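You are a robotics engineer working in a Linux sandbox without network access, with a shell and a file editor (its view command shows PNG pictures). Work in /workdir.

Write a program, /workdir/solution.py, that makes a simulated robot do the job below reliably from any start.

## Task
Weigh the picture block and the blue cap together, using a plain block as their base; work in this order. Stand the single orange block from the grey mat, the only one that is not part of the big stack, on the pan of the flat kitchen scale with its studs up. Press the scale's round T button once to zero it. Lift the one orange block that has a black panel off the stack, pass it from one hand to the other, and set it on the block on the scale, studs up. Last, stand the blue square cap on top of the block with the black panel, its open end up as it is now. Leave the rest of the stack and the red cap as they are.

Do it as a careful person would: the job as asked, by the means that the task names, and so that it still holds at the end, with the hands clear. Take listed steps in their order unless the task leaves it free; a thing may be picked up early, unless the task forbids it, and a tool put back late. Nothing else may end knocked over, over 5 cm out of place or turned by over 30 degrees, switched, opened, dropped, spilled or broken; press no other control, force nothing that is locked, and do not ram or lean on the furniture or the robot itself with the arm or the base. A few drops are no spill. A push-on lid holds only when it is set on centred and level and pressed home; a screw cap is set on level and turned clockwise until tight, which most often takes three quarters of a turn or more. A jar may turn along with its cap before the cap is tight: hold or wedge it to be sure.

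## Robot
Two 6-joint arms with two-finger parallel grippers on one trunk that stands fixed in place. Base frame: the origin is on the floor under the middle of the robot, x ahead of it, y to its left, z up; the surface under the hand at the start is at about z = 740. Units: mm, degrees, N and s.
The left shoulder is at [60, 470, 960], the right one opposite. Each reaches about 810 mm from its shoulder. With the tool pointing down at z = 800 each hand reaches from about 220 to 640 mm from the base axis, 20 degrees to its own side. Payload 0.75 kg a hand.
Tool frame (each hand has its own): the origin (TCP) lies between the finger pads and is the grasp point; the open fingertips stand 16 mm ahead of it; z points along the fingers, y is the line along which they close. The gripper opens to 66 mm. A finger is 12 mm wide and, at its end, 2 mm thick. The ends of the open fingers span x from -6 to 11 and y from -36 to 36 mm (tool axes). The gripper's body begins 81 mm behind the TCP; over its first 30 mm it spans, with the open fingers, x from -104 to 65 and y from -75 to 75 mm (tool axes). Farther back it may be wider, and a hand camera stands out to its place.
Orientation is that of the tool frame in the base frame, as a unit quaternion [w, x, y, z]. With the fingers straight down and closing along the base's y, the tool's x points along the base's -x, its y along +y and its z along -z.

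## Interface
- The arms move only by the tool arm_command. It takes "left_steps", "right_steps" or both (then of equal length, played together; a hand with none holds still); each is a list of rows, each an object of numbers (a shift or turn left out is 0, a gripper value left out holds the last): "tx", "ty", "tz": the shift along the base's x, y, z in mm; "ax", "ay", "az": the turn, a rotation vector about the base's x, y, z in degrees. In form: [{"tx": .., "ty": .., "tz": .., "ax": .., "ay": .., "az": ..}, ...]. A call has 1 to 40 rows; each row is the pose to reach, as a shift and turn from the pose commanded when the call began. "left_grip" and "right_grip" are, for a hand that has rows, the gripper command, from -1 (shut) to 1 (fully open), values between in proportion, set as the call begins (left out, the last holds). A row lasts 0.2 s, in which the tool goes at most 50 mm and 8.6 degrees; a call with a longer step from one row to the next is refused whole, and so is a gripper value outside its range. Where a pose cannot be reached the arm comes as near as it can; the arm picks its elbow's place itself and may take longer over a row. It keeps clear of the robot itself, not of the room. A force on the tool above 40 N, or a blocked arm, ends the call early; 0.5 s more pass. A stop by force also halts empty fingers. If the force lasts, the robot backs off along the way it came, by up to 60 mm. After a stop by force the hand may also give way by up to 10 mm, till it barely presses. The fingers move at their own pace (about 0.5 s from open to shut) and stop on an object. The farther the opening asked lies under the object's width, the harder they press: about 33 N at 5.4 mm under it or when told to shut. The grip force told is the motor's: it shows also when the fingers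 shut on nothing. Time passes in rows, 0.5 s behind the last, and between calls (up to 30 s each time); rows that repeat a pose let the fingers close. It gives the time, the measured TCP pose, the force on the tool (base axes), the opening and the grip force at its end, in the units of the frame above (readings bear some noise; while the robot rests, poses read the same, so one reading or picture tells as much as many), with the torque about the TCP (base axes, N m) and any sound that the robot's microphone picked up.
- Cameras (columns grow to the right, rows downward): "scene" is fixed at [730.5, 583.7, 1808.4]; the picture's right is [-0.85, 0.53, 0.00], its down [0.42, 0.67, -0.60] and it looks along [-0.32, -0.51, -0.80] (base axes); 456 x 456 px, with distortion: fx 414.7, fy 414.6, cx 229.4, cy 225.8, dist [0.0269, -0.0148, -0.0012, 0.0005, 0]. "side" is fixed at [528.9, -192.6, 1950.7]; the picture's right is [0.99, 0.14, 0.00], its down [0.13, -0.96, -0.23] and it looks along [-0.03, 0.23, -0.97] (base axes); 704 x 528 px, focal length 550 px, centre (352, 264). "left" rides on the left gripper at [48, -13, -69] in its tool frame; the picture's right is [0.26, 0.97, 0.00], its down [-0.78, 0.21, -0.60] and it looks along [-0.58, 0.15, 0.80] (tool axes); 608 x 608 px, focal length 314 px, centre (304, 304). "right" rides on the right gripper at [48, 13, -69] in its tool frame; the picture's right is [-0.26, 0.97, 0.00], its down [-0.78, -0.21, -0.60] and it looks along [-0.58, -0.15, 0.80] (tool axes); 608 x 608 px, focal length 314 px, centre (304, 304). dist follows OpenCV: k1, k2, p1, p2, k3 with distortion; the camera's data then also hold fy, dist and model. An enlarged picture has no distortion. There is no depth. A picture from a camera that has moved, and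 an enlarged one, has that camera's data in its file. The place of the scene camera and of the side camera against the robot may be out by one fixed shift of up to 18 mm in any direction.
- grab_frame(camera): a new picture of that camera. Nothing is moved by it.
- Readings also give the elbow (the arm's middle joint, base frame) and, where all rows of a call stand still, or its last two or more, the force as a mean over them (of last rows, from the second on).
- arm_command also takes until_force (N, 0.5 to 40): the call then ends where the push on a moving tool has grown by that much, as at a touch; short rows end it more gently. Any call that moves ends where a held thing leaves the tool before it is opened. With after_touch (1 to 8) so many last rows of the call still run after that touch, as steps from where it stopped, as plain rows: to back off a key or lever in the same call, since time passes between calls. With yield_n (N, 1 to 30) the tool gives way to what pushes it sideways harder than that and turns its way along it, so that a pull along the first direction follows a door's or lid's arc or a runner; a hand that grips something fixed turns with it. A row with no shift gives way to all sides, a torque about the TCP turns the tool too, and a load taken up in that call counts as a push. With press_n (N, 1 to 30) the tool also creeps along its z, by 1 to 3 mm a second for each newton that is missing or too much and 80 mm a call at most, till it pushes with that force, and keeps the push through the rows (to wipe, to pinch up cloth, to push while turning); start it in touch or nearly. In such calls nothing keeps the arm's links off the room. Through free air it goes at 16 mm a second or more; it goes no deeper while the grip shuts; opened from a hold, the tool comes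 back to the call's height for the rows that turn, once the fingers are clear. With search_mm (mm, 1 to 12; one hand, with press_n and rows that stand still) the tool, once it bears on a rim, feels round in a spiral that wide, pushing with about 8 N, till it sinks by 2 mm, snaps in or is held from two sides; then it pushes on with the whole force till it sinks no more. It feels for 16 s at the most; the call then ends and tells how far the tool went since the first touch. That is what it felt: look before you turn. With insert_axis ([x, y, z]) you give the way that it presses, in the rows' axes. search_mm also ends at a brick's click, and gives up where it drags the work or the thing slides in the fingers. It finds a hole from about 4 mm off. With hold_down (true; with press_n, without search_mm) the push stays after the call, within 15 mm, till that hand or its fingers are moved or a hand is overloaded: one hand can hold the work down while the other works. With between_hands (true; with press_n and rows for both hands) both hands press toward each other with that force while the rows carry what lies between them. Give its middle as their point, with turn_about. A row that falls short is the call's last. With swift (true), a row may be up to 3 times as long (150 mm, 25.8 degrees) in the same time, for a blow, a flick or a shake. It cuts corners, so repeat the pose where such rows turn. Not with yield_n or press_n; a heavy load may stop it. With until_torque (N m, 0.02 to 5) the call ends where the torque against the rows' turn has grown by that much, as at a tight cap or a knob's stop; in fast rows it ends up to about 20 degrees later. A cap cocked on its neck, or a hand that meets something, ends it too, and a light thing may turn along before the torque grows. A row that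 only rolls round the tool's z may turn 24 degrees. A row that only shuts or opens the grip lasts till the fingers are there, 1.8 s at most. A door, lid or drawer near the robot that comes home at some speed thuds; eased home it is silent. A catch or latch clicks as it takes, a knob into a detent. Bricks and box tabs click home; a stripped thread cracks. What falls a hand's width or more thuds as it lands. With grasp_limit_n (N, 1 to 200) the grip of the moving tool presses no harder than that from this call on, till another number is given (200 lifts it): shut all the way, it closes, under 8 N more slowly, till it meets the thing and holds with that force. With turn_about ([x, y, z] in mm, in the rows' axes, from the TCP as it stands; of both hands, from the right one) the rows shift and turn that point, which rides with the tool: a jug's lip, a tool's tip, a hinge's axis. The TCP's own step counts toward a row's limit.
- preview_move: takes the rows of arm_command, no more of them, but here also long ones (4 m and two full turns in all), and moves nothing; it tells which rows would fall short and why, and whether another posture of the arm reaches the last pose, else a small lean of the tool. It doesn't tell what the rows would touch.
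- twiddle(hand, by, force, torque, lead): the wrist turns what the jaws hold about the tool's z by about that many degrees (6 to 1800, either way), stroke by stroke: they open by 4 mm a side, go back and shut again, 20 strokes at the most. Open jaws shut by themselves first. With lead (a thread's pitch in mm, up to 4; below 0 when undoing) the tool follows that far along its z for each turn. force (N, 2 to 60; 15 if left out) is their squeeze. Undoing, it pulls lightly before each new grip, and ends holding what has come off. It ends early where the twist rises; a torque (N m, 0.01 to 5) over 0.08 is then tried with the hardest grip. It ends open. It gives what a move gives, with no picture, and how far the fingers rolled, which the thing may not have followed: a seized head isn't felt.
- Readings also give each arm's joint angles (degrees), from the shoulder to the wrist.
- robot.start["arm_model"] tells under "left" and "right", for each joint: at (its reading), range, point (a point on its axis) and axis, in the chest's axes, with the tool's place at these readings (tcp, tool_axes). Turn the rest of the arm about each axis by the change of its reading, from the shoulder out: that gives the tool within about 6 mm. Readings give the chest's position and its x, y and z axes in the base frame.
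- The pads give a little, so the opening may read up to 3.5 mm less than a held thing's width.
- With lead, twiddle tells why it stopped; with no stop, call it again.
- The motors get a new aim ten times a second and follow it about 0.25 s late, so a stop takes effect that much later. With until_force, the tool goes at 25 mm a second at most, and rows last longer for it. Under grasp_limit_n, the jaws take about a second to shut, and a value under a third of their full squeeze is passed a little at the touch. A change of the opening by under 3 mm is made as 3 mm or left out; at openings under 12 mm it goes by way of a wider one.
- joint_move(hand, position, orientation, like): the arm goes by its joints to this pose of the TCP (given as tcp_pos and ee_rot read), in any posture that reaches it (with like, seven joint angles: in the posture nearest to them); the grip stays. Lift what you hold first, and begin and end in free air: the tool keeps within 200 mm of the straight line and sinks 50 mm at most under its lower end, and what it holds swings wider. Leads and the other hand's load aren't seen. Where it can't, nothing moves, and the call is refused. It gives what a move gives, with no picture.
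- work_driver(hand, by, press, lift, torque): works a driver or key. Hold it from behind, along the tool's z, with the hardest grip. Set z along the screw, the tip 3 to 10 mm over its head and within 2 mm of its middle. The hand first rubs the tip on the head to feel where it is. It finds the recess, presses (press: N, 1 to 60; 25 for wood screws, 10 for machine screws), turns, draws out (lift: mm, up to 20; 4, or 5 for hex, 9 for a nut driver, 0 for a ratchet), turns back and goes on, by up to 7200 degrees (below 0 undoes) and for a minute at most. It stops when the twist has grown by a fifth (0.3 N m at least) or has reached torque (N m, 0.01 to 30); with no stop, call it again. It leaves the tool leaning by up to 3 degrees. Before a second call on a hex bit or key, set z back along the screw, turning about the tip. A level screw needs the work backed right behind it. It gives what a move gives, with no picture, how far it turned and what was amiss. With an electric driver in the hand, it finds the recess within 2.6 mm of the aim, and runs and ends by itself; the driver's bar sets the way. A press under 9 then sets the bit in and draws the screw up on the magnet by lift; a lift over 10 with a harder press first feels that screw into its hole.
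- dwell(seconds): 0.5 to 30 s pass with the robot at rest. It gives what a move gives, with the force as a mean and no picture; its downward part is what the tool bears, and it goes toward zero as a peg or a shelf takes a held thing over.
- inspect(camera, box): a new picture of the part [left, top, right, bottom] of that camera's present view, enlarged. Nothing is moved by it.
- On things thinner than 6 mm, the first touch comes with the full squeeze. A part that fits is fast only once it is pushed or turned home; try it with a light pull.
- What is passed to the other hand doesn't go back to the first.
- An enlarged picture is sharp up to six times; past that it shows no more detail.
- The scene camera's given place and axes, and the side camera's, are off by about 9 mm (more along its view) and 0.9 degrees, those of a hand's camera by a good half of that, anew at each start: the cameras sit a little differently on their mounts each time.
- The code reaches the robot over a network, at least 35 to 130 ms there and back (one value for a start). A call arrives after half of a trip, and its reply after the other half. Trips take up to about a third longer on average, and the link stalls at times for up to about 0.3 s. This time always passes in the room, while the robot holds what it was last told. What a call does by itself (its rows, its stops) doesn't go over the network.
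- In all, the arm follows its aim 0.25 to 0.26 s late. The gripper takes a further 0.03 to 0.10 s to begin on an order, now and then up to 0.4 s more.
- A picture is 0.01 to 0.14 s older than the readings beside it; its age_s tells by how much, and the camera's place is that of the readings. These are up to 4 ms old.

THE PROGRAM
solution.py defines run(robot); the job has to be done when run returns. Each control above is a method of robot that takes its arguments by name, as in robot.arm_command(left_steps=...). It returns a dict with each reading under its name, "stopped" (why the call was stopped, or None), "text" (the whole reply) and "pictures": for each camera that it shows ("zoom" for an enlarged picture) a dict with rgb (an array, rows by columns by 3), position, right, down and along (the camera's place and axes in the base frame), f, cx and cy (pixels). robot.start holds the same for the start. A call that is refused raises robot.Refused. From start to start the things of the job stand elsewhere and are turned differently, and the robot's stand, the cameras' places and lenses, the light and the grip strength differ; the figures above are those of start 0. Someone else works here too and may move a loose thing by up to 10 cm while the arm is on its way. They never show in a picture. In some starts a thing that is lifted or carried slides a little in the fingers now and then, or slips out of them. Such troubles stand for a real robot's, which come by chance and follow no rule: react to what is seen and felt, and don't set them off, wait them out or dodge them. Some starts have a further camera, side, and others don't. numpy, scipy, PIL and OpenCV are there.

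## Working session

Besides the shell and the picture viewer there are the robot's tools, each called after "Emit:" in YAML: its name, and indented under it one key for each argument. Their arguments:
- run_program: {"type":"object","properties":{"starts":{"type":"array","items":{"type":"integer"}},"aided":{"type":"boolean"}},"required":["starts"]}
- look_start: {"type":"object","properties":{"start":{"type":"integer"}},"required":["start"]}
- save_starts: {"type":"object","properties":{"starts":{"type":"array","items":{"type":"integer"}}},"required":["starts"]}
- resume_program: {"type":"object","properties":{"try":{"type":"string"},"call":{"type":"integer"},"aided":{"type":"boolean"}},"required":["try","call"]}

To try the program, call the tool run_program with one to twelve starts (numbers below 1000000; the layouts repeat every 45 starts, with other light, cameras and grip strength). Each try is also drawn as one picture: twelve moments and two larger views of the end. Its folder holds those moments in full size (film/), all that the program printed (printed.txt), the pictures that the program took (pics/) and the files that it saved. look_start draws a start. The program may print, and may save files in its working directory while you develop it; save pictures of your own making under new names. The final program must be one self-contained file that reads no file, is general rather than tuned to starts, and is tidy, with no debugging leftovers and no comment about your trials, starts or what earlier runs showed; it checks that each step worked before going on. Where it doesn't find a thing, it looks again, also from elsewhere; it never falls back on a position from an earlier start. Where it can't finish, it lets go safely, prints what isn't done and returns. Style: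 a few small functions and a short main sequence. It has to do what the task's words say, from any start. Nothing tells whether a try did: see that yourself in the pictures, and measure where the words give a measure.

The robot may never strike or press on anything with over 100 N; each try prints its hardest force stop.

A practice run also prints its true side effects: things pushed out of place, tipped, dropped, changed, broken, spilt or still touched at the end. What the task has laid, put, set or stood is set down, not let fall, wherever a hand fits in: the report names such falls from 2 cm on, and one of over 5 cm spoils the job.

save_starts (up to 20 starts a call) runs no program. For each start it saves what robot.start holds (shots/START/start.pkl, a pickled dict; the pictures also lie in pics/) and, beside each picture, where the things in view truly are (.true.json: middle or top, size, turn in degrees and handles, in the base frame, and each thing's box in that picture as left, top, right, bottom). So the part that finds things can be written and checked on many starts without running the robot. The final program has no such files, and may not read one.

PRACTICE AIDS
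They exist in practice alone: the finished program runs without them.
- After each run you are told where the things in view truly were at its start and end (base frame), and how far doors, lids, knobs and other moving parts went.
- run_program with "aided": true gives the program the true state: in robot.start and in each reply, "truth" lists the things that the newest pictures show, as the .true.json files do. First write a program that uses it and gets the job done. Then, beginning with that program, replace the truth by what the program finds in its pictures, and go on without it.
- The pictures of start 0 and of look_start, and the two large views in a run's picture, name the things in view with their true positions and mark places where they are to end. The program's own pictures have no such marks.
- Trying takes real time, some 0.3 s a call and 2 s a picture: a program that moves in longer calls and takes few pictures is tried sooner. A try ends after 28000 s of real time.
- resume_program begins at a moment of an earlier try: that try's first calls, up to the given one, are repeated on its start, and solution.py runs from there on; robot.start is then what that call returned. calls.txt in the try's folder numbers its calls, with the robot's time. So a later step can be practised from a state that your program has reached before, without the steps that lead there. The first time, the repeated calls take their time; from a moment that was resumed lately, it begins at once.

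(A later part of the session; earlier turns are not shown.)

```bash
cd /workdir && cat src/c_vision.py src/d_kin.py
```

```text
# ---------------------------------------------------------------- pictures and model fitting

RESTING = np.array([40, 40, 1.0, 0.1, 0.1, 15])
LOOSE = np.array([25, 25, 25, 12, 12, 12.0])
FIXED_CAMERA = np.array([7, 7, 9, 0.6, 0.6, 0.6])
HAND_CAMERA = np.array([8, 8, 8, 3, 3, 3.0])


def ramp(x, low, high):
    return np.clip((x - low) / (high - low), 0, 1)


def membership(rgb, colour):
    """How surely pixels have one of the things' colours, from 0 to 1."""
    r, g, b = np.moveaxis(rgb, -1, 0)
    if colour == GREEN:
        return ramp(g - (r + b) / 2, -5, 20)
    if colour == BLUE:
        return ramp((b - np.maximum(r, 0.8 * g + 0.2 * r)) / (b + 25), 0.17, 0.33)
    hue, saturation = (g - b) / np.maximum(r - b, 1), (r - b) / (r + 20)
    if colour == RED:
        return ramp(saturation, 0.25, 0.45) * ramp(-hue, -0.25, -0.15)
    glare = ramp(r, 225, 250)
    return ramp(saturation + 0.33 * glare, 0.5, 0.66) * ramp(hue, 0.15, 0.27) * ramp(r, 45, 75)


class View:
    """An undistorted picture with its camera's pose."""

    def __init__(self, picture, camera):
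        rgb = np.ascontiguousarray(picture["rgb"])
        self.camera, self.f = camera, picture["f"]
        self.centre = np.array([picture["cx"], picture["cy"]]) - 0.5
        if picture.get("dist") is not None:
            K = np.array([[self.f, 0, self.centre[0]], [0, self.f, self.centre[1]], [0, 0, 1]])
            given = K * [[1, 1, 1], [1, picture.get("fy", self.f) / self.f, 1], [1, 1, 1]]
            maps = cv2.initUndistortRectifyMap(given, np.array(picture["dist"], float), None, K, rgb.shape[1::-1],
                                               cv2.CV_32FC1)
            rgb = cv2.remap(rgb, *maps, cv2.INTER_CUBIC, borderMode=cv2.BORDER_REPLICATE)
        self.rgb = cv2.GaussianBlur(rgb.astype(np.float32), (0, 0), 0.8)
        self.size = np.array(rgb.shape[1::-1])
        axes = np.array([picture["right"], picture["down"], picture["along"]], float).T
        self.T = pose(picture["position"], Rotation.from_matrix(axes).as_matrix())
        self.free = np.ones(rgb.shape[:2], np.float32)

    def project(self, points):
        local = apply(inv(self.T), points)
        return self.f * local[..., :2] / np.maximum(local[..., 2:], 1.0) + self.centre, local[..., 2]

    def on_level(self, pixel, z):
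        ray = self.T[:3, :3] @ np.r_[(np.asarray(pixel) - self.centre) / self.f, 1]
        return self.T[:3, 3] + ray * (z - self.T[2, 3]) / min(ray[2], -1e-3)

    def sees(self, pixels, margin=2):
        inside = np.all((pixels > margin) & (pixels < self.size - 1 - margin), axis=-1)
        return inside & (sample(self.free, pixels) > 0.5)


def sample(image, pixels):
    grid = np.clip(pixels, -1e4, 1e4).astype(np.float32).reshape(-1, pixels.shape[-2] if pixels.ndim > 1 else 1, 2)
    values = cv2.remap(image, grid, None, cv2.INTER_LINEAR, borderMode=cv2.BORDER_REPLICATE)
    return values.reshape(pixels.shape[:-1] + image.shape[2:])


def ray_entries(thing, eye, points):
    """For each ray and each box of the thing: where the ray enters it (1 is at the point), else infinity."""
    back, planes = inv(thing.T), thing.shape.planes
    start = apply(back, eye)
    speed = np.einsum("nk,bpk->nbp", apply(back, points) - start, planes[..., :3])
    at = (planes[..., 3] - planes[..., :3] @ start) / np.where(np.abs(speed) < 1e-9, 1e-9, speed)
    enter, leave = np.where(speed < 0, at, -np.inf).max(-1), np.where(speed >= 0, at, np.inf).min(-1)
    return np.where((enter < leave) & (leave > 0), enter, np.inf)


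def outline(thing, view, scene, cropped=True):
    """Visible outline points of a thing (in its frame), their outward normals in the picture and their colours."""
    e, eye = thing.shape.edges, apply(inv(thing.T), view.T[:3, 3])
    sight, mark = unit(eye - e[:, :3]), e[:, 14] > 0
    first, second = np.sum(e[:, 6:9] * sight, 1), np.sum(e[:, 9:12] * sight, 1)
    keep = np.where(mark, first > 0.15, first * second < 0)
    e, sight, mark = e[keep], sight[keep], mark[keep]
    out = unit(np.cross(e[:, 3:6], sight))
    out *= np.sign(np.sum(out * (e[:, 9:12] + e[:, 6:9] * ~mark[:, None]), 1))[:, None]
    local = e[:, :3] + out * e[:, 12:13]
    points, beside = apply(thing.T, local), apply(thing.T, local + 2.0 * out * ~mark[:, None])
    if not len(e):
        return local, np.zeros((0, 2)), e[:, 13]
    pixels, depth = view.project(points)
    keep = (depth > 20) & (view.sees(pixels) | (not cropped))
    for other in scene:
        entry = ray_entries(other, view.T[:3, 3], beside)
        if other is thing:
            entry[e[:, 15:16] == np.arange(entry.shape[1])] = np.inf
        blends = ~mark & (other.shape.colour == thing.shape.colour)
        keep &= entry.min(1, initial=np.inf) >= np.where(blends, np.inf, 1 - 3 / depth.clip(20))
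    along = view.project(apply(thing.T, local + e[:, 3:6]))[0] - pixels
    normal = unit(along[:, ::-1] * (1, -1))
    normal *= np.sign(np.sum(normal * (view.project(apply(thing.T, local + out))[0] - pixels), 1))[:, None]
    return local[keep], normal[keep], e[keep, 13]


def edge_profiles(view, pixels, normals, colours, reach):
    """How much each place within `reach` pixels along the normals looks like the expected edge."""
    across = np.arange(-reach - 3, reach + 4)
    grid = pixels[:, None] + across[:, None] * normals[:, None]
    sideways = 1.5 * normals[:, None, ::-1] * (1, -1)
    rgb = sum(sample(view.rgb, grid + k * sideways) for k in (-1, 0, 1)) / 3
    change = rgb[:, 4:-2] - rgb[:, 2:-4]
    strength = norm(change, axis=-1)
    for colour in np.unique(colours):
        rows = colours == colour
        if colour == DARKER:
            strength[rows] *= change[rows].sum(-1) > 0
        elif colour != ANY:
            member = membership(rgb[rows], colour)
            strength[rows] *= ramp(member[:, :-6] - member[:, 6:], 0.15, 0.5)
    usable = view.sees(grid, 0)
    return strength * usable[:, :-6] * usable[:, 6:]


def common_offset(profiles, normals, reach):
    """The shift of the whole outline that most of the edge points agree with."""
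    votes = cv2.dilate(np.minimum(profiles, 25).astype(np.float32), np.ones((1, reach // 6 * 2 + 1)))
    votes = cv2.blur(votes, (reach // 6 * 2 + 1, 1))
    steps = np.linspace(-reach, reach, 31)
    shifts = np.array([s for s in product(steps, steps) if norm(s) <= reach])
    index = np.rint(shifts @ normals.T + reach).astype(int).clip(0, 2 * reach)
    total = votes[np.arange(len(normals)), index].sum(1)
    return shifts[np.argmax(total * (1 - 0.15 * norm(shifts, axis=1) / reach))]


def match_edges(thing, view, scene, reach_mm, vote):
    """Outline points, their normals, where their edges were found and whether they were."""
    local, normals, colours = outline(thing, view, scene)
    if len(local) < 6:
        return None
    pixels, depth = view.project(apply(thing.T, local))
    reach = int(np.clip(reach_mm * view.f / np.median(depth), 3, 110))
    profiles = edge_profiles(view, pixels, normals, colours, reach)
    expected = normals @ common_offset(profiles, normals, reach) if vote else np.zeros(len(local))
    distance = (np.arange(-reach, reach + 1) - expected[:, None]) / (reach * (0.3 if vote else 0.7) + 1)
    peaks = np.zeros_like(profiles)
    middle = profiles[:, 1:-1]
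    peaks[:, 1:-1] = middle * ((middle >= profiles[:, :-2]) & (middle >= profiles[:, 2:]) & (middle > 7))
    merit = np.sqrt(peaks) * np.exp(-0.5 * distance ** 2)
    best, rows = merit.argmax(1).clip(1, 2 * reach - 1), np.arange(len(local))
    a, b, c = (profiles[rows, best + k] for k in (-1, 0, 1))
    offset = best - reach + 0.5 * (a - c) / np.minimum(a - 2 * b + c, -1e-6)
    found = merit[rows, best] > 0.5
    return local, normals, pixels + np.where(found, offset, 0)[:, None] * normals, found


def edge_errors(thing, view, match):
    """Distances in mm from the outline to its edges, and how they change as the thing or the view moves."""
    local, normals, edges, _ = match
    points = apply(thing.T, local)
    pixels, depth = view.project(points)
    error = np.sum((pixels - edges) * normals, 1) * depth / view.f
    push = np.c_[normals, -np.sum(normals * (pixels - view.centre), 1) / view.f] @ view.T[:3, :3].T
    by_thing, by_view = (np.c_[push, np.radians(np.cross(points - T[:3, 3], push))] for T in (thing.T, view.T))
    return error, np.hypot(0.5, depth / view.f), by_thing, -by_view


def fit(things, views, slack, scene=(), reach=25.0, anchors=()):
    """Adjusts the poses in `slack` (thing or view: spread) until the outlines lie on the pictures' edges.

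    Returns for each thing the share of its outline that was met, and the number of points that did."""
    scene = list(things) + [t for t in scene if t not in things]
    column = {item: slice(6 * i, 6 * i + 6) for i, item in enumerate(slack)}
    before = {item: item.T for item in slack} | dict(anchors)
    weight = np.concatenate([np.asarray(s, float) ** -2 for s in slack.values()]) if slack else None
    for stage, span in enumerate([reach, max(reach / 2, 4), max(reach / 4, 3), 3.5, 2.5]):
        matches = [(t, v, match_edges(t, v, scene, span, stage == 0 and reach > 6)) for t in things for v in views]
        matches = [m for m in matches if m[2] is not None]
        for tolerance in np.geomspace(span, max(span / 5, 0.7), 5) if slack else ():
            H = np.diag(weight)
            g = weight * np.concatenate([step_between(before[item], item.T) for item in slack])
            for thing, view, match in matches:
                error, noise, *rates = edge_errors(thing, view, match)
                J = np.zeros((len(error), len(g)))
                for item, rate in zip((thing, view), rates):
                    if item in slack:
                        J[:, column[item]] = rate
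                spread = np.maximum(tolerance, noise)
                w = 0.3 * match[3] / (1 + (error / spread) ** 2) ** 2 / np.maximum(noise, tolerance / 3) ** 2
                H, g = H + J.T @ (J * w[:, None]), g + J.T @ (w * error)
            step = -np.linalg.solve(H, g)
            for item in slack:
                item.T = stepped(item.T, step[column[item]])
    met = {thing: [] for thing in things}
    for thing, view, match in matches:
        error, noise = edge_errors(thing, view, match)[:2]
        met[thing].extend(match[3] & (np.abs(error) < 0.8 + noise))
    return [(np.mean(m) if m else 0.0, int(np.sum(m))) for m in met.values()]


def edge_maps(view, colour, spread):
    """For 16 directions: how clearly an edge of this colour faces that way within `spread` pixels."""
    field = view.rgb.mean(2) / 12 if colour in (ANY, DARKER) else membership(view.rgb, colour) * 3
    gx, gy = (cv2.Sobel(field, cv2.CV_32F, *order, scale=-1 / 4) * view.free for order in ((1, 0), (0, 1)))
    size, kernel, maps = np.hypot(gx, gy) + 1e-6, np.ones((2 * spread + 1,) * 2), []
    for angle in np.arange(16) * np.pi / 8:
        agreement = (gx * np.float32(np.cos(angle)) + gy * np.float32(np.sin(angle))) / size
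        agreement = np.abs(agreement) if colour == ANY else agreement
        maps.append(cv2.dilate(ramp(agreement, 0.85, 0.96) * ramp(size, 0.3, 1.0), kernel))
    return np.pad(maps, ((0, 0), (1, 1), (1, 1)))


def search(group, view, region, level, yaws, tile=90.0, step=6.0):
    """The score and upright pose of the best match, between two corners, for things that share one frame."""
    shape, low, high = group[0].shape, *np.array(region, float)
    centres = [np.r_[xy, level] for xy in product(*map(np.arange, low + tile / 2, high + tile / 2, (tile, tile)))]
    heights = np.arange(-36, 37, 12) if view.camera in ("left", "right") else [0]
    offsets = np.array(list(product(*[np.arange(-tile / 2, tile / 2, step)] * 2, heights)))
    spread = int(np.clip(0.6 * step * view.f / norm(view.T[:3, 3] - np.mean(centres, 0)), 1, 8))
    maps = {colour: edge_maps(view, colour, spread) for colour in np.unique(shape.edges[:, 13])}
    coloured = view.free if shape.colour == ANY else view.free * membership(view.rgb, shape.colour)
    coloured, best = cv2.blur(coloured, (16 * spread,) * 2), (0.0, None)
    for centre in centres:
        middles, depth = view.project(centre + offsets + shape.corners[-1].mean(0))
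        likely = offsets[(depth > 50) & view.sees(middles) & (sample(coloured, middles) > 0.1)]
        for yaw in yaws if len(likely) else ():
            trials = [Thing(thing.name, thing.shape, upright(centre, yaw)) for thing in group]
            outlines = [outline(trial, view, trials, cropped=trial is not trials[0]) for trial in trials]
            local, normals, colours = map(np.concatenate, zip(*outlines))
            pixels = view.project(apply(trials[0].T, local) + likely[:, None])[0]
            u, v = np.moveaxis((pixels + 1.5).clip(0, view.size + 1).astype(int), -1, 0)
            facing = np.rint(np.arctan2(normals[:, 1], normals[:, 0]) * 8 / np.pi).astype(int) % 16
            scores = sum(maps[c][facing[colours == c], v[:, colours == c], u[:, colours == c]].sum(1) for c in maps)
            if scores.max() > best[0] * max(len(local), 20):
                best = scores.max() / max(len(local), 20), upright(centre + likely[scores.argmax()], yaw)
    return best


# ---------------------------------------------------------------- kinematics and clearance

SHOULDER = {"left": np.array([60, 470, 960.0]), "right": np.array([60, -470, 960.0])}
UPPER_ARM, FOREARM, HAND, CRANK = 305.9, 300.0, 199.7, 11.25
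LOWEST, HIGHEST = np.array([(-175, -104, 18, -175, -105, -175), (175, 70, 178, 175, 126, 175)])
FINGERTIP = np.array([4.5, 0, 16])
OPEN = 66.0


def links_at(hand, q):
    """Elbow positions and tool poses for rows of joint angles."""
    q = np.atleast_2d(q)
    upper, lower = (rot("ZY", np.c_[q[:, 0], q[:, 1] + pitch]) for pitch in (CRANK, q[:, 2]))
    elbow, T = SHOULDER[hand] + UPPER_ARM * upper[..., 2], np.tile(np.eye(4), (len(q), 1, 1))
    T[:, :3, :3] = lower @ rot("ZYZ", q[:, 3:])
    T[:, :3, 3] = elbow + FOREARM * lower[..., 2] + HAND * T[:, :3, 2]
    return elbow, T


def joints_at(hand, poses):
    """Both sets of joint angles for each tool pose; out of reach, the arm is stretched straight."""
    T = np.reshape(poses, (-1, 4, 4))
    wrist = T[:, :3, 3] - HAND * T[:, :3, 2] - SHOULDER[hand]
    span, azimuth = norm(wrist, axis=1), np.arctan2(wrist[:, 1], wrist[:, 0])
    pitch = np.arccos(wrist[:, 2] / span)
    rise, fall = (np.arccos(np.clip((a * a + span ** 2 - b * b) / (2 * a * span), -1, 1))
                  for a, b in ((UPPER_ARM, FOREARM), (FOREARM, UPPER_ARM)))
    M = rot("ZY", np.degrees(np.c_[azimuth, pitch + fall])).transpose(0, 2, 1) @ T[:, :3, :3]
    q = np.degrees(np.c_[azimuth, pitch - rise, rise + fall, np.arctan2(M[:, 1, 2], M[:, 0, 2]),
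                         np.arccos(M[:, 2, 2].clip(-1, 1)), np.arctan2(M[:, 2, 1], -M[:, 2, 0])])
    q += (0, -CRANK, CRANK, 0, 0, 0)
    return np.stack([q, (q * (1, 1, 1, 1, -1, 1) + (180, 180, 180, 0, 180, 0)) % 360 - 180], 1)


def leeway(q):
    """Degrees left to the nearest joint limit."""
    return np.minimum(q - LOWEST, HIGHEST - q).min(-1)


def straight(*poses, mm=20.0, degrees=4.0):
    """Poses at short intervals along straight lines through the given ones."""
    line = [poses[0]]
    for A, B in zip(poses, poses[1:]):
        step = step_between(A, B)
        count = int(max(norm(step[:3]) / mm, norm(step[3:]) / degrees)) + 1
        line += [stepped(A, step * k / count) for k in range(1, count + 1)]
    return line


def trace(hand, poses, q):
    """Joint angles along the poses, going on from q without a flip of the wrist."""
    path = []
    for pair in joints_at(hand, poses):
        pair = q + (pair - q + 180) % 360 - 180
        q = pair[np.abs(pair - q).sum(1).argmin()]
        path.append(q)


def sweep(*postures, degrees=3.0):
    """Joint angles at short intervals through the given postures."""
    legs = [np.linspace(a, b, int(np.abs(b - a).max() / degrees) + 2)[1:] for a, b in zip(postures, postures[1:])]
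    return np.vstack([postures[0]] + legs)


@cache
def gripper_hull(width):
    """Balls (x, y, z, radius) that outline the gripper in the tool frame."""
    sections = [(16, -0.4, 9.3, 0, 2), (-5, -8, 13.5, 2, 10), (-30, -17, 19, 4, 22), (-50, -26, 31, 6, 24)]
    fingers = [(x, side * (width / 2 + y), z, 0) for z, *edges in sections
               for x, y, side in product(edges[:2], edges[2:], (-1, 1))]
    rail = product((-14, 14), np.linspace(-63, 63, 5), [-96], [16])
    cameras = [(55, -13, -77, 12), (55, 13, -77, 12), (-55, 0, -118, 18), (-88, 0, -114, 27)]
    return np.array([*fingers, *rail, *cameras, *product([0], [0], (-140, -170, -200), [42])])


def arm_balls(hand, q, hull):
    """The balls of a hull and of the forearm in the base frame, for rows of joint angles."""
    elbow, T = links_at(hand, q)
    wrist = T[:, :3, 3] - HAND * T[:, :3, 2]
    forearm = np.linspace(elbow, wrist, 6, endpoint=False, axis=1)
    centres = np.concatenate([hull[:, :3] @ T[:, :3, :3].transpose(0, 2, 1) + T[:, None, :3, 3], forearm], 1)
    return centres.reshape(-1, 3), np.tile(np.r_[hull[:, 3], [40] * 6], len(T))


def bulk(thing):
    """Points spread through a thing's main box, in its frame."""
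    corners = thing.shape.corners[0]
    return np.array(list(product(*(np.linspace(a, b, int((b - a) / 35) + 2)
                                   for a, b in zip(corners.min(0), corners.max(0))))))


def clearance(centres, radii, things, enough=40.0):
    """The least distance from the balls to the table and the things, counted up to `enough`."""
    radii = np.broadcast_to(radii, len(centres))
    least = min(enough, (centres[:, 2] - radii).min() - TABLE)
    for thing in things:
        local = apply(inv(thing.T), centres)
        for planes, corners in zip(thing.shape.planes, thing.shape.corners):
            beyond = np.maximum(corners.min(0) - local, local - corners.max(0))
            near = beyond.max(1) < radii + least
            if near.any():
                depth = (local[near] @ planes[:, :3].T - planes[:, 3]).max(1)
                outside = norm(beyond[near].clip(0), axis=1)
                least = min(least, (np.where(outside > 0, np.maximum(depth, outside), depth) - radii[near]).min())
    return least
```

```bash
cd /workdir && cat src/e_arm.py src/f_cell.py
```

```text
# ---------------------------------------------------------------- an arm

FRICTION = np.array([0.17, 1.0, 0.38, 0.25, 0.33, 0.25])
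ROW_KEYS = ("tx", "ty", "tz", "ax", "ay", "az")


class Setback(Exception):
    """Something did not go as planned."""


class Arm:
    """One arm. Its true tool pose is the pose that is read, times an error that its camera measures."""

    def __init__(self, cell, hand):
        self.cell, self.hand = cell, hand
        self.error, self.lead = np.eye(4), np.zeros(6)
        self.held, self.hold = None, None
        self.mount, self.mount_share = None, -1.0
        self.find_mount(cell.robot.start["pictures"][hand])

    def reading(self, name):
        return self.cell.readings[f"{self.hand}_{name}"]

    @property
    def read_pose(self):
        w, x, y, z = self.reading("ee_rot")
        return pose(self.reading("tcp_pos"), Rotation.from_quat([x, y, z, w]).as_matrix())

    @property
    def T(self):
        return self.read_pose @ self.error

    @property
    def width(self):
        return self.reading("gripper_width")

    @property
    def q(self):
        side = -1 if self.hand == "left" else 1
        q = np.delete(self.reading("joint angles"), 2) * (side, 1, 1, side, 1, side)
        exact = trace(self.hand, [self.read_pose], q)[0]
        return exact if np.abs(exact - q).max() < 5 else q

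    def command(self, steps, **options):
        rows = [dict(zip(ROW_KEYS, map(float, step))) for step in steps]
        self.cell.readings = self.cell.robot.arm_command(**{f"{self.hand}_steps": rows}, **options)
        if self.held:
            self.held.T = self.T @ self.hold
        return self.cell.readings["stopped"]

    def follow(self, path):
        """Plays joint angles as rows, each joint led by as much as its friction holds it back."""
        aims = [path[0] + self.lead]
        for before, q in zip(path, path[1:]):
            self.lead = np.clip(self.lead + 6 * (q - before), -FRICTION, FRICTION)
            aims.append(q + self.lead)
        poses = straight(*links_at(self.hand, aims)[1], mm=45, degrees=8)
        for first in range(0, len(poses) - 1, 40):
            stopped = self.command([step_between(poses[first], T) for T in poses[first + 1:first + 41]])
            if stopped:
                raise Setback(f"the {self.hand} arm was stopped: {stopped}")

    def line(self, *poses, mm=20.0):
        """Joint angles that take the tool straight through true poses."""
        read = [self.read_pose] + [T @ inv(self.error) for T in poses]
        return trace(self.hand, straight(*read, mm=mm, degrees=mm / 5), self.q)

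    def glide(self, *poses, mm=20.0):
        self.follow(self.line(*poses, mm=mm))

    def settle(self, T, tolerance=1.0, mm=20.0):
        """Goes straight to a true pose and corrects until the readings agree with it."""
        for _ in range(5):
            distance, angle = gap(self.T, T)
            if distance < tolerance and angle < tolerance:
                return
            self.glide(T, mm=mm)

    def open(self, width=OPEN):
        self.held = None
        self.command([np.zeros(6)], **{f"{self.hand}_grip": 2 * width / OPEN - 1})

    def view(self):
        """A picture from the hand's camera, placed by where it sees the fingers."""
        picture = self.cell.robot.grab_frame(camera=self.hand)["pictures"][self.hand]
        if self.width > OPEN - 2 and self.mount_share < 0.9:
            self.find_mount(picture)
        view = View(picture, self.hand)
        view.T = self.T @ self.mount
        for side in (-1, 1):
            finger = gripper_hull(self.width)[:32, :3]
            outline_px = view.project(apply(self.T, finger[side * finger[:, 1] >= self.width / 2]))[0]
            hull = cv2.convexHull(np.rint(outline_px).astype(np.int32))
            cv2.fillConvexPoly(view.free, hull, 0)
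            cv2.polylines(view.free, [hull], True, 0, 7)
        return view

    def find_mount(self, picture):
        """Finds the camera's true place on the hand from the outline of the open fingers."""
        view = View(picture, self.hand)
        given, view.T = inv(self.read_pose) @ view.T, np.eye(4)
        shape = finger_shape(OPEN, given)
        for start in np.vstack([np.zeros(3)] + [size * np.eye(3) for size in (5, -5, 10, -10)]):
            fingers = Thing("fingers", shape, shift(*start))
            share = fit([fingers], [view], {fingers: [4, 4, 4, 0.35, 0.35, 0.35]}, reach=8)[0][0]
            if share > self.mount_share:
                self.mount, self.mount_share = given @ inv(fingers.T), share


# ---------------------------------------------------------------- the work cell and looking at it

def aimed(position, heading, lean, roll=0.0):
    """A tool pose that leans from straight down toward a heading."""
    return pose(position, rot("ZYZ", [heading, 180 - lean, roll]))


REST = np.array([0, -16, 82, 0, 114, 0.0])
LOOKOUTS = [("left", aimed((270, 150, 1230), 0, 10)), ("right", aimed((280, -290, 1230), 0, 12)),
            ("right", aimed((340, -190, 1230), 52, 55)), ("left", aimed((330, 330, 1200), -50, 12)),
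            ("right", aimed((420, -430, 1180), 40, 15)), ("right", aimed((250, -150, 1200), -10, 0))]
WHOLE_TABLE = ((180, -630), (900, 630))


class Cell:
    """The robot and what is known about the things around it."""

    def __init__(self, robot):
        self.robot, self.readings = robot, robot.start
        self.left, self.right = Arm(self, "left"), Arm(self, "right")
        self.corrections = {name: np.eye(4) for name in robot.start["pictures"] if name not in SHOULDER}
        self.base = Thing("plain block", add_block(Shape(ORANGE)))
        self.picture, self.stack = Thing("picture block", picture_block_shape()), Thing("stack", stack_shape())
        self.cap, self.red_cap = Thing("blue cap", cap_shape(BLUE)), Thing("red cap", cap_shape(RED))
        self.scale, self.stand = Thing("scale", scale_shape()), Thing("stand", stand_shape(), np.eye(4))

    def things(self, *without):
        every = (self.base, self.picture, self.stack, self.cap, self.red_cap, self.scale, self.stand)
        return [thing for thing in every if thing.T is not None and thing not in without]

    def other(self, arm):
        return self.right if arm is self.left else self.left

    def fixed_view(self, name, point=None, radius=190.0):
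        """A picture from a fixed camera, enlarged around a point if one is given; None if it isn't in sight."""
        if point is None:
            view = View(self.robot.grab_frame(camera=name)["pictures"][name], name)
        else:
            whole = View(self.robot.start["pictures"][name], name)
            pixel, depth = whole.project(apply(inv(self.corrections[name]), point))
            if not whole.sees(pixel):
                return None
            half = np.minimum(radius * whole.f / depth, whole.size.min() / 2 - 1)
            pixel = pixel.clip(half, whole.size - half)
            box = [int(edge) for edge in (*(pixel - half), *(pixel + half))]
            view = View(self.robot.inspect(camera=name, box=box)["pictures"]["zoom"], name)
        view.T = self.corrections[name] @ view.T
        return view

    def room(self, arm, path, hull, things, other=None):
        """The least clearance of an arm along a path; the other arm stands as it is unless its balls are given."""
        centres, radii = arm_balls(arm.hand, path, hull)
        second = self.other(arm)
        theirs, their_radii = other or arm_balls(second.hand, second.q, gripper_hull(second.width))
        between = (cdist(centres, theirs) - radii[:, None] - their_radii).min()
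        return min(between, clearance(centres, radii, things))

    def travel(self, arm, goal):
        """Takes an empty hand to a posture, by way of raised ones where things are in the way."""
        start, hull, things = arm.q, gripper_hull(arm.width), self.things()
        hull = np.c_[apply(arm.error, hull[:, :3]), hull[:, 3]]
        leave, arrive = (np.r_[q[0], -15, 70, q[3:]] for q in (start, goal))
        routes = [sweep(start, *vias, goal) for vias in ([], [arrive], [leave], [leave, arrive])]
        at_ends = self.room(arm, [start, goal], hull, things)
        rooms = [min(self.room(arm, route, hull, things), at_ends - 3, 35) for route in routes]
        arm.follow(routes[np.argmax(rooms)])

    def park(self, arm):
        if np.abs(arm.q - REST).max() > 10:
            self.travel(arm, REST)


def register(view, things):
    """Turns a view so that the known things lie where it shows them."""
    turns = []
    for thing in things:
        score, T = search([thing], view, around(thing, 90), thing.T[2, 3], [yaw_of(thing.T)])
        if score > 0.55:
            sight = thing.middle - view.T[:3, 3]
            turns.append(np.cross(unit(sight + T[:3, 3] - thing.T[:3, 3]), unit(sight)))
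    if turns:
        view.T = stepped(view.T, np.r_[0, 0, 0, np.degrees(np.median(turns, 0))])


def around(thing, distance):
    return thing.T[:2, 3] - distance, thing.T[:2, 3] + distance


def find_missing(cell, view):
    """Searches a view for the things whose places aren't known yet."""
    nearly_square = np.arange(-20, 21, 4)
    for group, region, level, yaws in (([cell.picture, cell.stack], ((540, 60), (900, 600)), STACK_FOOT, nearly_square),
                                       ([cell.scale], ((180, -360), (630, 450)), TABLE, nearly_square),
                                       ([cell.base], WHOLE_TABLE, TABLE, np.arange(0, 180, 6)),
                                       ([cell.cap], WHOLE_TABLE, TABLE, np.arange(0, 90, 9)),
                                       ([cell.red_cap], WHOLE_TABLE, TABLE, np.arange(0, 90, 9))):
        if group[0].T is None:
            score, T = search(group, view, region, level, yaws)
            for thing in group if score > 0.62 else ():
                thing.T = upright((*T[:2, 3], level), yaw_of(T))


def fit_map(cell, views, given):
    """Fits all things and views to one another and keeps the corrections of the fixed cameras."""
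    things = cell.things(cell.stand, cell.stack)
    slack = {thing: RESTING * (5, 5, 1, 1, 1, 1) for thing in things}
    slack |= {view: HAND_CAMERA if view.camera in SHOULDER else FIXED_CAMERA for view in views}
    for reach in (35, 12):
        shares = fit(things, views, slack, cell.things(), reach, zip(views, given))
        cell.stack.T = cell.picture.T
    for view, T in zip(views, given):
        if view.camera in cell.corrections:
            cell.corrections[view.camera] = view.T @ inv(T) @ cell.corrections[view.camera]
    return shares


def survey(cell):
    """Finds all things with the fixed cameras and from the hands' lookouts, as many as it takes."""
    views, given = [], []

    def take_in(view):
        views.append(view)
        given.append(view.T)
        register(view, cell.things(cell.stand, cell.stack))
        find_missing(cell, view)

    cell.park(cell.left)
    cell.park(cell.right)
    for name in sorted(cell.corrections, reverse=True):
        take_in(cell.fixed_view(name))
    for number, (hand, T) in enumerate(LOOKOUTS):
        if number < 2 or len(cell.things()) < 7:
            arm = getattr(cell, hand)
            cell.travel(arm, trace(hand, [T], REST)[0])
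            take_in(arm.view())
            cell.park(arm)
    missing = [thing.name for thing in (cell.base, cell.picture, cell.cap, cell.scale) if thing.T is None]
    if missing:
        raise Setback("not found: " + ", ".join(missing))
    fit_map(cell, views, given)


def sight(cell, arm, things, reach=25.0):
    """Measures the hand's true pose against things that its camera sees."""
    view = arm.view()
    given = view.T
    share, count = fit(things, [view], {view: HAND_CAMERA}, cell.things(), reach)[0]
    note("sight", view, things, cell, share, count, step_between(given, view.T))
    if share < 0.5 or count < 25:
        raise Setback(f"the {things[0].name} is not where it was")
    arm.error = inv(arm.read_pose) @ view.T @ inv(arm.mount)


def watch(cell, thing, supports, witness=None, reach=25.0, spread=LOOSE):
    """Measures a thing against its supports with the fixed cameras and a free hand's camera."""
    point = (thing.middle + supports[0].middle) / 2
    views = [view for view in (cell.fixed_view(name, point) for name in cell.corrections) if view]
    slack = {view: FIXED_CAMERA / 3 for view in views}
    if witness:
        views.append(witness.view())
        slack[views[-1]] = HAND_CAMERA
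    before = thing.T
    fit(supports, views, slack, cell.things(), reach)
    shares = fit([thing] + supports, views, slack | {thing: spread}, cell.things(), reach)
    note("watch", views, [thing] + supports, cell, shares, step_between(before, thing.T), tilt_of(thing.T))
    return shares[0][0]
```

```bash
cd /workdir && cat src/g_plan.py src/h_steps.py x_dev.py t13.py
```

```text
# ---------------------------------------------------------------- planning

HOVER = 46.0
Plan = namedtuple("Plan", "cost arm grasp start goal sequel", defaults=(np.inf, None, None, None, None, None))


def tip_at(point, heading, lean, roll):
    return aimed(point, heading, lean, roll) @ shift(*-FINGERTIP)


def block_grasps():
    """Tool poses on a block's studs, and their costs.

    Fingers that close along the block hold it rigidly. Fingers that close across it lie almost flat,
    so that the block's end bears against them if its weight turns it."""
    grasps = []
    for end, roll in product((-1, 1), (0, 180)):
        flat = tip_at((end * (STUD_X - 8), 0, BODY + 10), 90 + 90 * end, 70, roll)
        grasps.append((flat, 1.5 if roll else 3.0))
        for heading, lean in product((-90, 90), (0, 15, 30, 45, 60)):
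            tool = tip_at((end * STUD_X, 0, BODY + 9), heading, lean, roll)
            grasps.append((tool, (lean / 60) ** 2 * (1 if roll else 2)))
    return columns(grasps)


def cap_grasps():
    """Tool poses that pinch the middle of one of the cap's walls, and their costs."""
    tip = ((CAP_SIDE - CAP_WALL) / 2, 0, CAP_HEIGHT - 22)
    return columns((upright((0, 0, 0), wall) @ tip_at(tip, heading, lean, roll), (lean / 50) ** 2 * (1 if roll else 1.3))
                   for wall, heading, lean, roll in product(range(0, 360, 90), (-90, 90), (0, 15, 30, 45, 55), (0, 180)))


def columns(rows):
    return tuple(map(np.array, zip(*rows)))


def approach(tool):
    """Where the hand looks from afar, where it looks again, and the tool pose itself."""
    return [shift(z=up) @ tool @ shift(z=-back) for up, back in ((30, 105), (22, 28), (0, 0))]


def strain(q):
    """The cost of postures near the end of the reach, near joint limits or with a straight wrist."""
    limits, bend = leeway(q) - 1, q[..., 2] - 20
    cost = (32 / bend.clip(0.1)) ** 2 + (7 / limits.clip(0.1)) ** 2 + 150 / (q[..., 4] ** 2 + 50)
    return np.where(np.minimum(limits, bend) > 1, cost, np.inf)


def least_strain(arm, tools):
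    return strain(joints_at(arm.hand, tools)).min(1).reshape(np.shape(tools)[:-2])


def crowding(room):
    return (14 / room) ** 2 if room > 1 else np.inf


def path_cost(cell, arm, path, hull, things, other=None):
    cost = strain(path).max() if np.abs(np.diff(path, axis=0)).max(initial=0) < 25 else np.inf
    return cost + crowding(cell.room(arm, path, hull, things, other)) if cost < np.inf else cost


def best_of(plans):
    return min(plans, key=lambda plan: plan.cost, default=Plan())


def cheapest(bounds, evaluate, tries=300):
    """The best plan that `evaluate` gives for an index; `bounds` holds the least that each can cost."""
    best = Plan()
    for flat in np.argsort(bounds, axis=None)[:tries]:
        if bounds.flat[flat] >= 0.85 * best.cost:
            break
        best = best_of([best, evaluate(*np.unravel_index(flat, bounds.shape))])
    return best


def ways_in(cell, arm, tool, things, other=None, width=OPEN):
    """Cost and joint path of the approach to a tool pose, for each posture that makes it."""
    poses = straight(*approach(tool), mm=30)
    paths = [trace(arm.hand, poses, q) for q in joints_at(arm.hand, poses[0])[0]]
    ways = [(path_cost(cell, arm, path, gripper_hull(width), things, other), path) for path in paths]
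    return [way for way in ways if way[0] < np.inf]


def way_across(cell, arm, thing, grasp, q, start, end):
    """Cost, joint path and the thing's poses of a level carry between two free poses, as low as is safe."""
    load = apply(inv(grasp), bulk(thing))
    hull, ways = np.vstack([gripper_hull(OPEN), np.c_[load, np.zeros(len(load))]]), []
    for extra in (0, 45, 90, 140):
        level = max(start[2, 3], end[2, 3]) + extra
        route = [start, shift(z=level - start[2, 3]) @ start, shift(z=level - end[2, 3]) @ end, end]
        path = trace(arm.hand, straight(*(T @ grasp for T in route), mm=30, degrees=6), q)
        ways.append((path_cost(cell, arm, path, hull, cell.things(thing)) + extra / 150, path, route))
    return min(ways, key=lambda way: way[0])


def delivery_cost(cell, arm, thing, grasp, q, start, goal):
    """The cost of carrying a thing from a free pose, setting it down at its goal and backing off."""
    cost, path, _ = way_across(cell, arm, thing, grasp, q, start, shift(z=HOVER) @ goal)
    path = trace(arm.hand, straight(shift(z=HOVER) @ goal @ grasp, *approach(goal @ grasp)[::-1], mm=30), path[-1])
    return cost / 2 + path_cost(cell, arm, path, gripper_hull(OPEN), cell.things(thing))


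def plan_move(cell, arms, thing, grasps, goals, start):
    """The best hand, grasp and goal for moving a thing; grasps and goals come with costs of their own."""
    (grasps, grasp_costs), (goals, goal_costs) = grasps, goals
    own = np.add.outer(goal_costs, grasp_costs)
    bounds = np.array([own + least_strain(arm, start @ grasps) + 1.5 * least_strain(arm, goals[:, None] @ grasps)
                       for arm in arms])
    picks = cache(lambda a, g: ways_in(cell, arms[a], start @ grasps[g], cell.things(thing)))

    def evaluate(a, k, g):
        return best_of(Plan(own[k, g] + cost + delivery_cost(cell, arms[a], thing, grasps[g], path[-1],
                                                             shift(z=HOVER) @ start, goals[k]),
                            arms[a], grasps[g], path[0], goals[k]) for cost, path in picks(a, g))

    return cheapest(bounds, evaluate)


def plan_relay(cell, arms, thing, grasps, goals):
    """Like plan_move, but by way of a free spot on the table where that is much easier."""
    direct = plan_move(cell, arms, thing, grasps, goals, thing.T)
    if direct.cost < 10:
        return direct
    spots = free_spots(cell, thing)
    first, second = (np.min([grasps[1] + least_strain(arm, spots[:, None] @ grasps[0])
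                             + (costs[:, None] + least_strain(arm, ends[:, None] @ grasps[0])).min(0)
                             for arm in arms], axis=(0, 2)) for ends, costs in ((thing.T[None], np.zeros(1)), goals))

    def evaluate(k):
        there = plan_move(cell, arms, thing, grasps, (spots[k:k + 1], [0]), thing.T)
        on = plan_move(cell, arms, thing, grasps, goals, spots[k]) if there.arm else there
        return there._replace(cost=2 + there.cost / 2 + on.cost, sequel=on)

    return best_of([direct, cheapest(2 + first / 2 + second, evaluate, 8)])


def free_spots(cell, thing):
    """Poses on the table where a thing has room."""
    spots = [upright((x, y, TABLE), yaw) for x, y, yaw in
             product((320, 400, 480, 560), range(-400, 100, 80), range(0, 360, 30))]
    return np.array([T for T in spots if room_at(cell, thing, T) > 35])


def room_at(cell, thing, T, *supports):
    points = apply(T, bulk(thing))
    return clearance(points[points[:, 2] > TABLE + 38], 0, cell.things(thing, *supports))


def plan_press(cell, things):
    """The best hand and tool pose for the T button."""
    arms = cell.left, cell.right
    tools, own = columns((tip_at(BUTTON, heading, lean, roll), (lean / 35) ** 2) for heading, lean, roll in
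                         product(range(-90, 91, 30), (0, 15, 30, 40), range(0, 360, 90)))

    def evaluate(a, k):
        return best_of(Plan(own[k] + cost, arms[a], tools[k], path[0])
                       for cost, path in ways_in(cell, arms[a], cell.scale.T @ tools[k], things, width=0.0))

    return cheapest(own + [least_strain(arm, cell.scale.T @ tools) for arm in arms], evaluate)


def base_goals(cell):
    """Poses of the plain block on the pan, costed by how well the button and the block's top can then be reached."""
    grasps, grasp_costs = block_grasps()
    goals = []
    for x, y, yaw in product((0, 10), (-15, 0, 15), range(60, 121, 10)):
        T = cell.scale.T @ upright(np.add(PAN, (x, y, 0)), yaw)
        beside = abs(apply(inv(T) @ cell.scale.T, BUTTON)[1]) - WIDTH / 2
        cost = (x / 20) ** 2 + (y / 15) ** 2 + ((yaw - 90) / 40) ** 2 + (25 / max(beside - 8, 1)) ** 2
        cost += crowding(room_at(cell, cell.base, T, cell.scale))
        cost += (grasp_costs + least_strain(cell.right, T @ shift(z=BODY) @ grasps)).min() / 2
        goals += [(T, cost), (T @ upright((0, 0, 0), 180), cost)]
    goals, costs = columns(goals)
    return goals, costs - costs.min()


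def plan_pass(cell, goals):
    """The left hand's plan to offer the picture block, with the right hand's plan to take it on as its sequel."""
    left, right, thing, things = cell.left, cell.right, cell.picture, cell.things(cell.picture, cell.stack)
    grasps, grasp_costs = block_grasps()
    lifts = sorted(((cost + grasp_costs[g], g, path) for g in np.flatnonzero(least_strain(left, thing.T @ grasps) < 99)
                    for cost, path in ways_in(cell, left, thing.T @ grasps[g], things)), key=lambda lift: lift[0])[:3]
    spots, heights = columns((upright((x, y, z), yaw), (z - TABLE) / 150 + (x < 450)) for x, y, z, yaw in
                             product((320, 390, 460, 530), range(-250, 200, 60), (790, 860, 930), range(-180, 180, 15)))
    onward = grasp_costs + 1.5 * least_strain(right, goals[:, None] @ grasps).min(0)
    taking = heights[:, None] + onward + least_strain(right, spots[:, None] @ grasps)
    bounds = np.array([cost + taking + least_strain(left, spots @ grasps[g])[:, None]
                       + np.where(grasps[:, 0, 3] * grasps[g, 0, 3] < 0, 0, np.inf) for cost, g, _ in lifts])
    offers = cache(lambda n, s: way_across(cell, left, thing, grasps[lifts[n][1]], lifts[n][2][-1],
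                                           shift(z=HOVER + 10) @ thing.T, spots[s]))

    def evaluate(n, s, g):
        (cost, lift, way), (across, path, _) = lifts[n], offers(n, s)
        giver = arm_balls(left.hand, path[-1], gripper_hull(OPEN))
        ways = ways_in(cell, right, spots[s] @ grasps[g], cell.things(thing), giver) if across < np.inf else []
        sequel = best_of(Plan(cost + delivery_cost(cell, right, thing, grasps[g], path[-1], spots[s], goal),
                              right, grasps[g], path[0], goal) for (cost, path), goal in product(ways, goals))
        return Plan(cost + across + heights[s] + grasp_costs[g] + sequel.cost, left, grasps[lift], way[0], spots[s], sequel)

    return cheapest(bounds, evaluate, 1500)


def plan_witness(cell, arm, point):
    """A posture from which a free hand's camera has a clear view of a point."""
    tools, own = columns((aimed(point, heading, lean, roll) @ shift(z=-distance), (75 - lean) / 30 + (roll == 0))
                         for heading, lean, roll, distance in
                         product(range(-150, 151, 20), (30, 45, 60, 75), (0, 180), (250, 300)))
    hull = np.vstack([gripper_hull(OPEN), [(20, 0, 40, 25), (10, 0, 90, 25)]])
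    postures = joints_at(arm.hand, tools)

    def evaluate(k, branch):
        q = postures[k, branch]
        return Plan(own[k] + strain(q) + 9 * crowding(cell.room(arm, q, hull, cell.things())), arm, start=q)

    return cheapest(own[:, None] + strain(postures), evaluate)


# ---------------------------------------------------------------- the steps of the job

def reach(cell, plan, things):
    """Brings the open hand to just before its grasp on the first of the things, looking twice on the way."""
    arm = plan.arm
    arm.error = np.eye(4)
    cell.travel(arm, plan.start)
    sight(cell, arm, things, 30)
    arm.settle(approach(things[0].T @ plan.grasp)[1], 2)
    sight(cell, arm, things, 12)
    arm.settle(approach(things[0].T @ plan.grasp)[1], 1)


def take(cell, plan, things, width):
    arm, thing = plan.arm, things[0]
    reach(cell, plan, things)
    arm.settle(thing.T @ plan.grasp, 1.5, mm=10)
    hold = inv(arm.T) @ thing.T
    note("before grip", step_between(thing.T @ plan.grasp, arm.T))
    arm.open(0.0)
    note("gripped", arm.width, arm.reading("grasp_force"), step_between(thing.T @ plan.grasp, arm.T))
    if abs(arm.width - width) > 6:
        raise Setback(f"the fingers missed the {thing.name}")
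    arm.held, arm.hold = thing, hold


def carry(cell, arm, end, things):
    thing = arm.held
    cost, _, route = way_across(cell, arm, thing, inv(arm.hold), arm.q, thing.T, end, things)
    arm.glide(*(T @ inv(arm.hold) for T in route[1:]))


import pickle,os
np.set_printoptions(precision=1,suppress=True,linewidth=200,legacy='1.25')
_n=[0];_log=open('log.txt','w');CELL=[None]
def overlay(view,things,scene=()):
    im=np.ascontiguousarray((view.rgb[:,:,::-1]).clip(0,255).astype(np.uint8))
    scene=list(things)+[t for t in scene if t not in things]
    for t in things:
        m=match_edges(t,view,scene,3,False)
        if m is None: continue
        e,n=edge_errors(t,view,m)[:2]
        for p,ok in zip(view.project(apply(t.T,m[0]))[0],m[3]&(abs(e)<.8+n)):
            cv2.circle(im,tuple(np.rint(p*16).astype(int)),24,(0,255,0) if ok else (255,0,255),-1,cv2.LINE_AA,4)
    return im
def fmt(a):
    if isinstance(a,(float,np.floating)): return '%.2f'%a
    if isinstance(a,(list,tuple)): return '('+' '.join(fmt(x) for x in a)+')'
    if isinstance(a,Thing): return a.name
    return str(a)
def note(tag,*a):
    if a and isinstance(a[0],(View,list)) and len(a)>2 and isinstance(a[2],Cell):
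        views=a[0] if isinstance(a[0],list) else [a[0]]
        for v in views:
            _n[0]+=1;im=overlay(v,a[1],a[2].things());cv2.putText(im,'%d %s %s'%(_n[0],tag,v.camera),(5,20),0,.7,(255,255,0),2)
            cv2.imwrite('ov%03d.jpg'%_n[0],im)
        tag+=' #%d %s'%(_n[0],a[1][0].name);a=a[3:]
    print('%5.1f'%CELL[0].readings['time'] if CELL[0] else '',tag,*map(fmt,a),file=_log,flush=True)
def true_things(robot):
    return robot.grab_frame(camera='side').get('truth',[])
def near_truth(robot,thing):
    ts=[t for t in true_things(robot) if 'centre' in t and t['name'] in('block','star block','cap marker')]
    c=thing.middle;t=min(ts,key=lambda t:norm(np.array(t['centre'])-c))
    note('truth',thing.name,t['centre'],t['yaw'],'tilt',t.get('tilt'),'| est',apply(thing.T,(0,0,63.5 if 'block' in thing.name else 47)),yaw_of(thing.T),tilt_of(thing.T))
from dev import *
import time,copy
def note(*a): pass
class R: pass
def fake(s):
    r=R();r.start=copy.copy(load(s));cell=Cell(r);T=fulltruth(s)
    rd=dict(r.start);cell.readings=rd
    for h in ('left','right'):
        P=links_at(h,REST)[1][0];rd[h+'_tcp_pos']=P[:3,3];rd[h+'_ee_rot']=np.roll(Rotation.from_matrix(P[:3,:3]).as_quat(),1)
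        rd[h+'_joint angles']=np.insert(REST,2,0)
    cell.base.T,cell.picture.T,cell.stack.T,cell.cap.T,cell.red_cap.T,cell.scale.T=T['block'],T['star'],T['star'],T['blue'],T['red'],T['pan']
    return cell
def gname(g):
    lean=np.degrees(np.arccos(-g[2,2]));return '%s%d%s'%('s' if abs(g[0,1])>.5 else 'a',round(lean),'u' if g[2,0]>.01 else 'd' if g[2,0]<-.01 else '')
def pn(p): return 'NONE' if p.arm is None else '%.1f %s %s'%(p.cost,p.arm.hand[0],gname(p.grasp))
if __name__=='__main__':
  for s in range(int(sys.argv[1]),int(sys.argv[2])):
    c=fake(s);t0=time.time();o='%2d'%s
    p=plan_relay(c,[c.left,c.right],c.base,block_grasps(),base_goals(c));o+=' base '+pn(p)
    if p.sequel: o+=' via %s %d '%(p.goal[:2,3],yaw_of(p.goal))+pn(p.sequel);p=p.sequel
    c.base.T=p.goal;o+=' %s %d (%.0fs)'%(np.round(apply(inv(c.scale.T),p.goal[:3,3])-PAN)[:2].astype(int),yaw_of(p.goal)%180,time.time()-t0)
    p=plan_press(c,c.things(c.scale));o+=' | press '+pn(p);t0=time.time()
    G=c.base.T@shift(z=BODY);p=plan_pass(c,np.array([G,G@upright((0,0,0),180)]));o+=' | pass '+pn(p)
    if p.arm: o+=' %s %d '%(p.goal[:3,3].astype(int),yaw_of(p.goal))+pn(p.sequel)+' (%.0fs)'%(time.time()-t0)
    c.picture.T=G;t0=time.time()
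    goals=columns((G@upright((0,0,STUD_TOP),y),0) for y in range(0,360,15))
    p=plan_relay(c,[c.left,c.right],c.cap,cap_grasps(),goals);o+=' | cap '+pn(p)+(' via' if p.sequel else '')+' (%.0fs)'%(time.time()-t0)
    print(o,flush=True)
```

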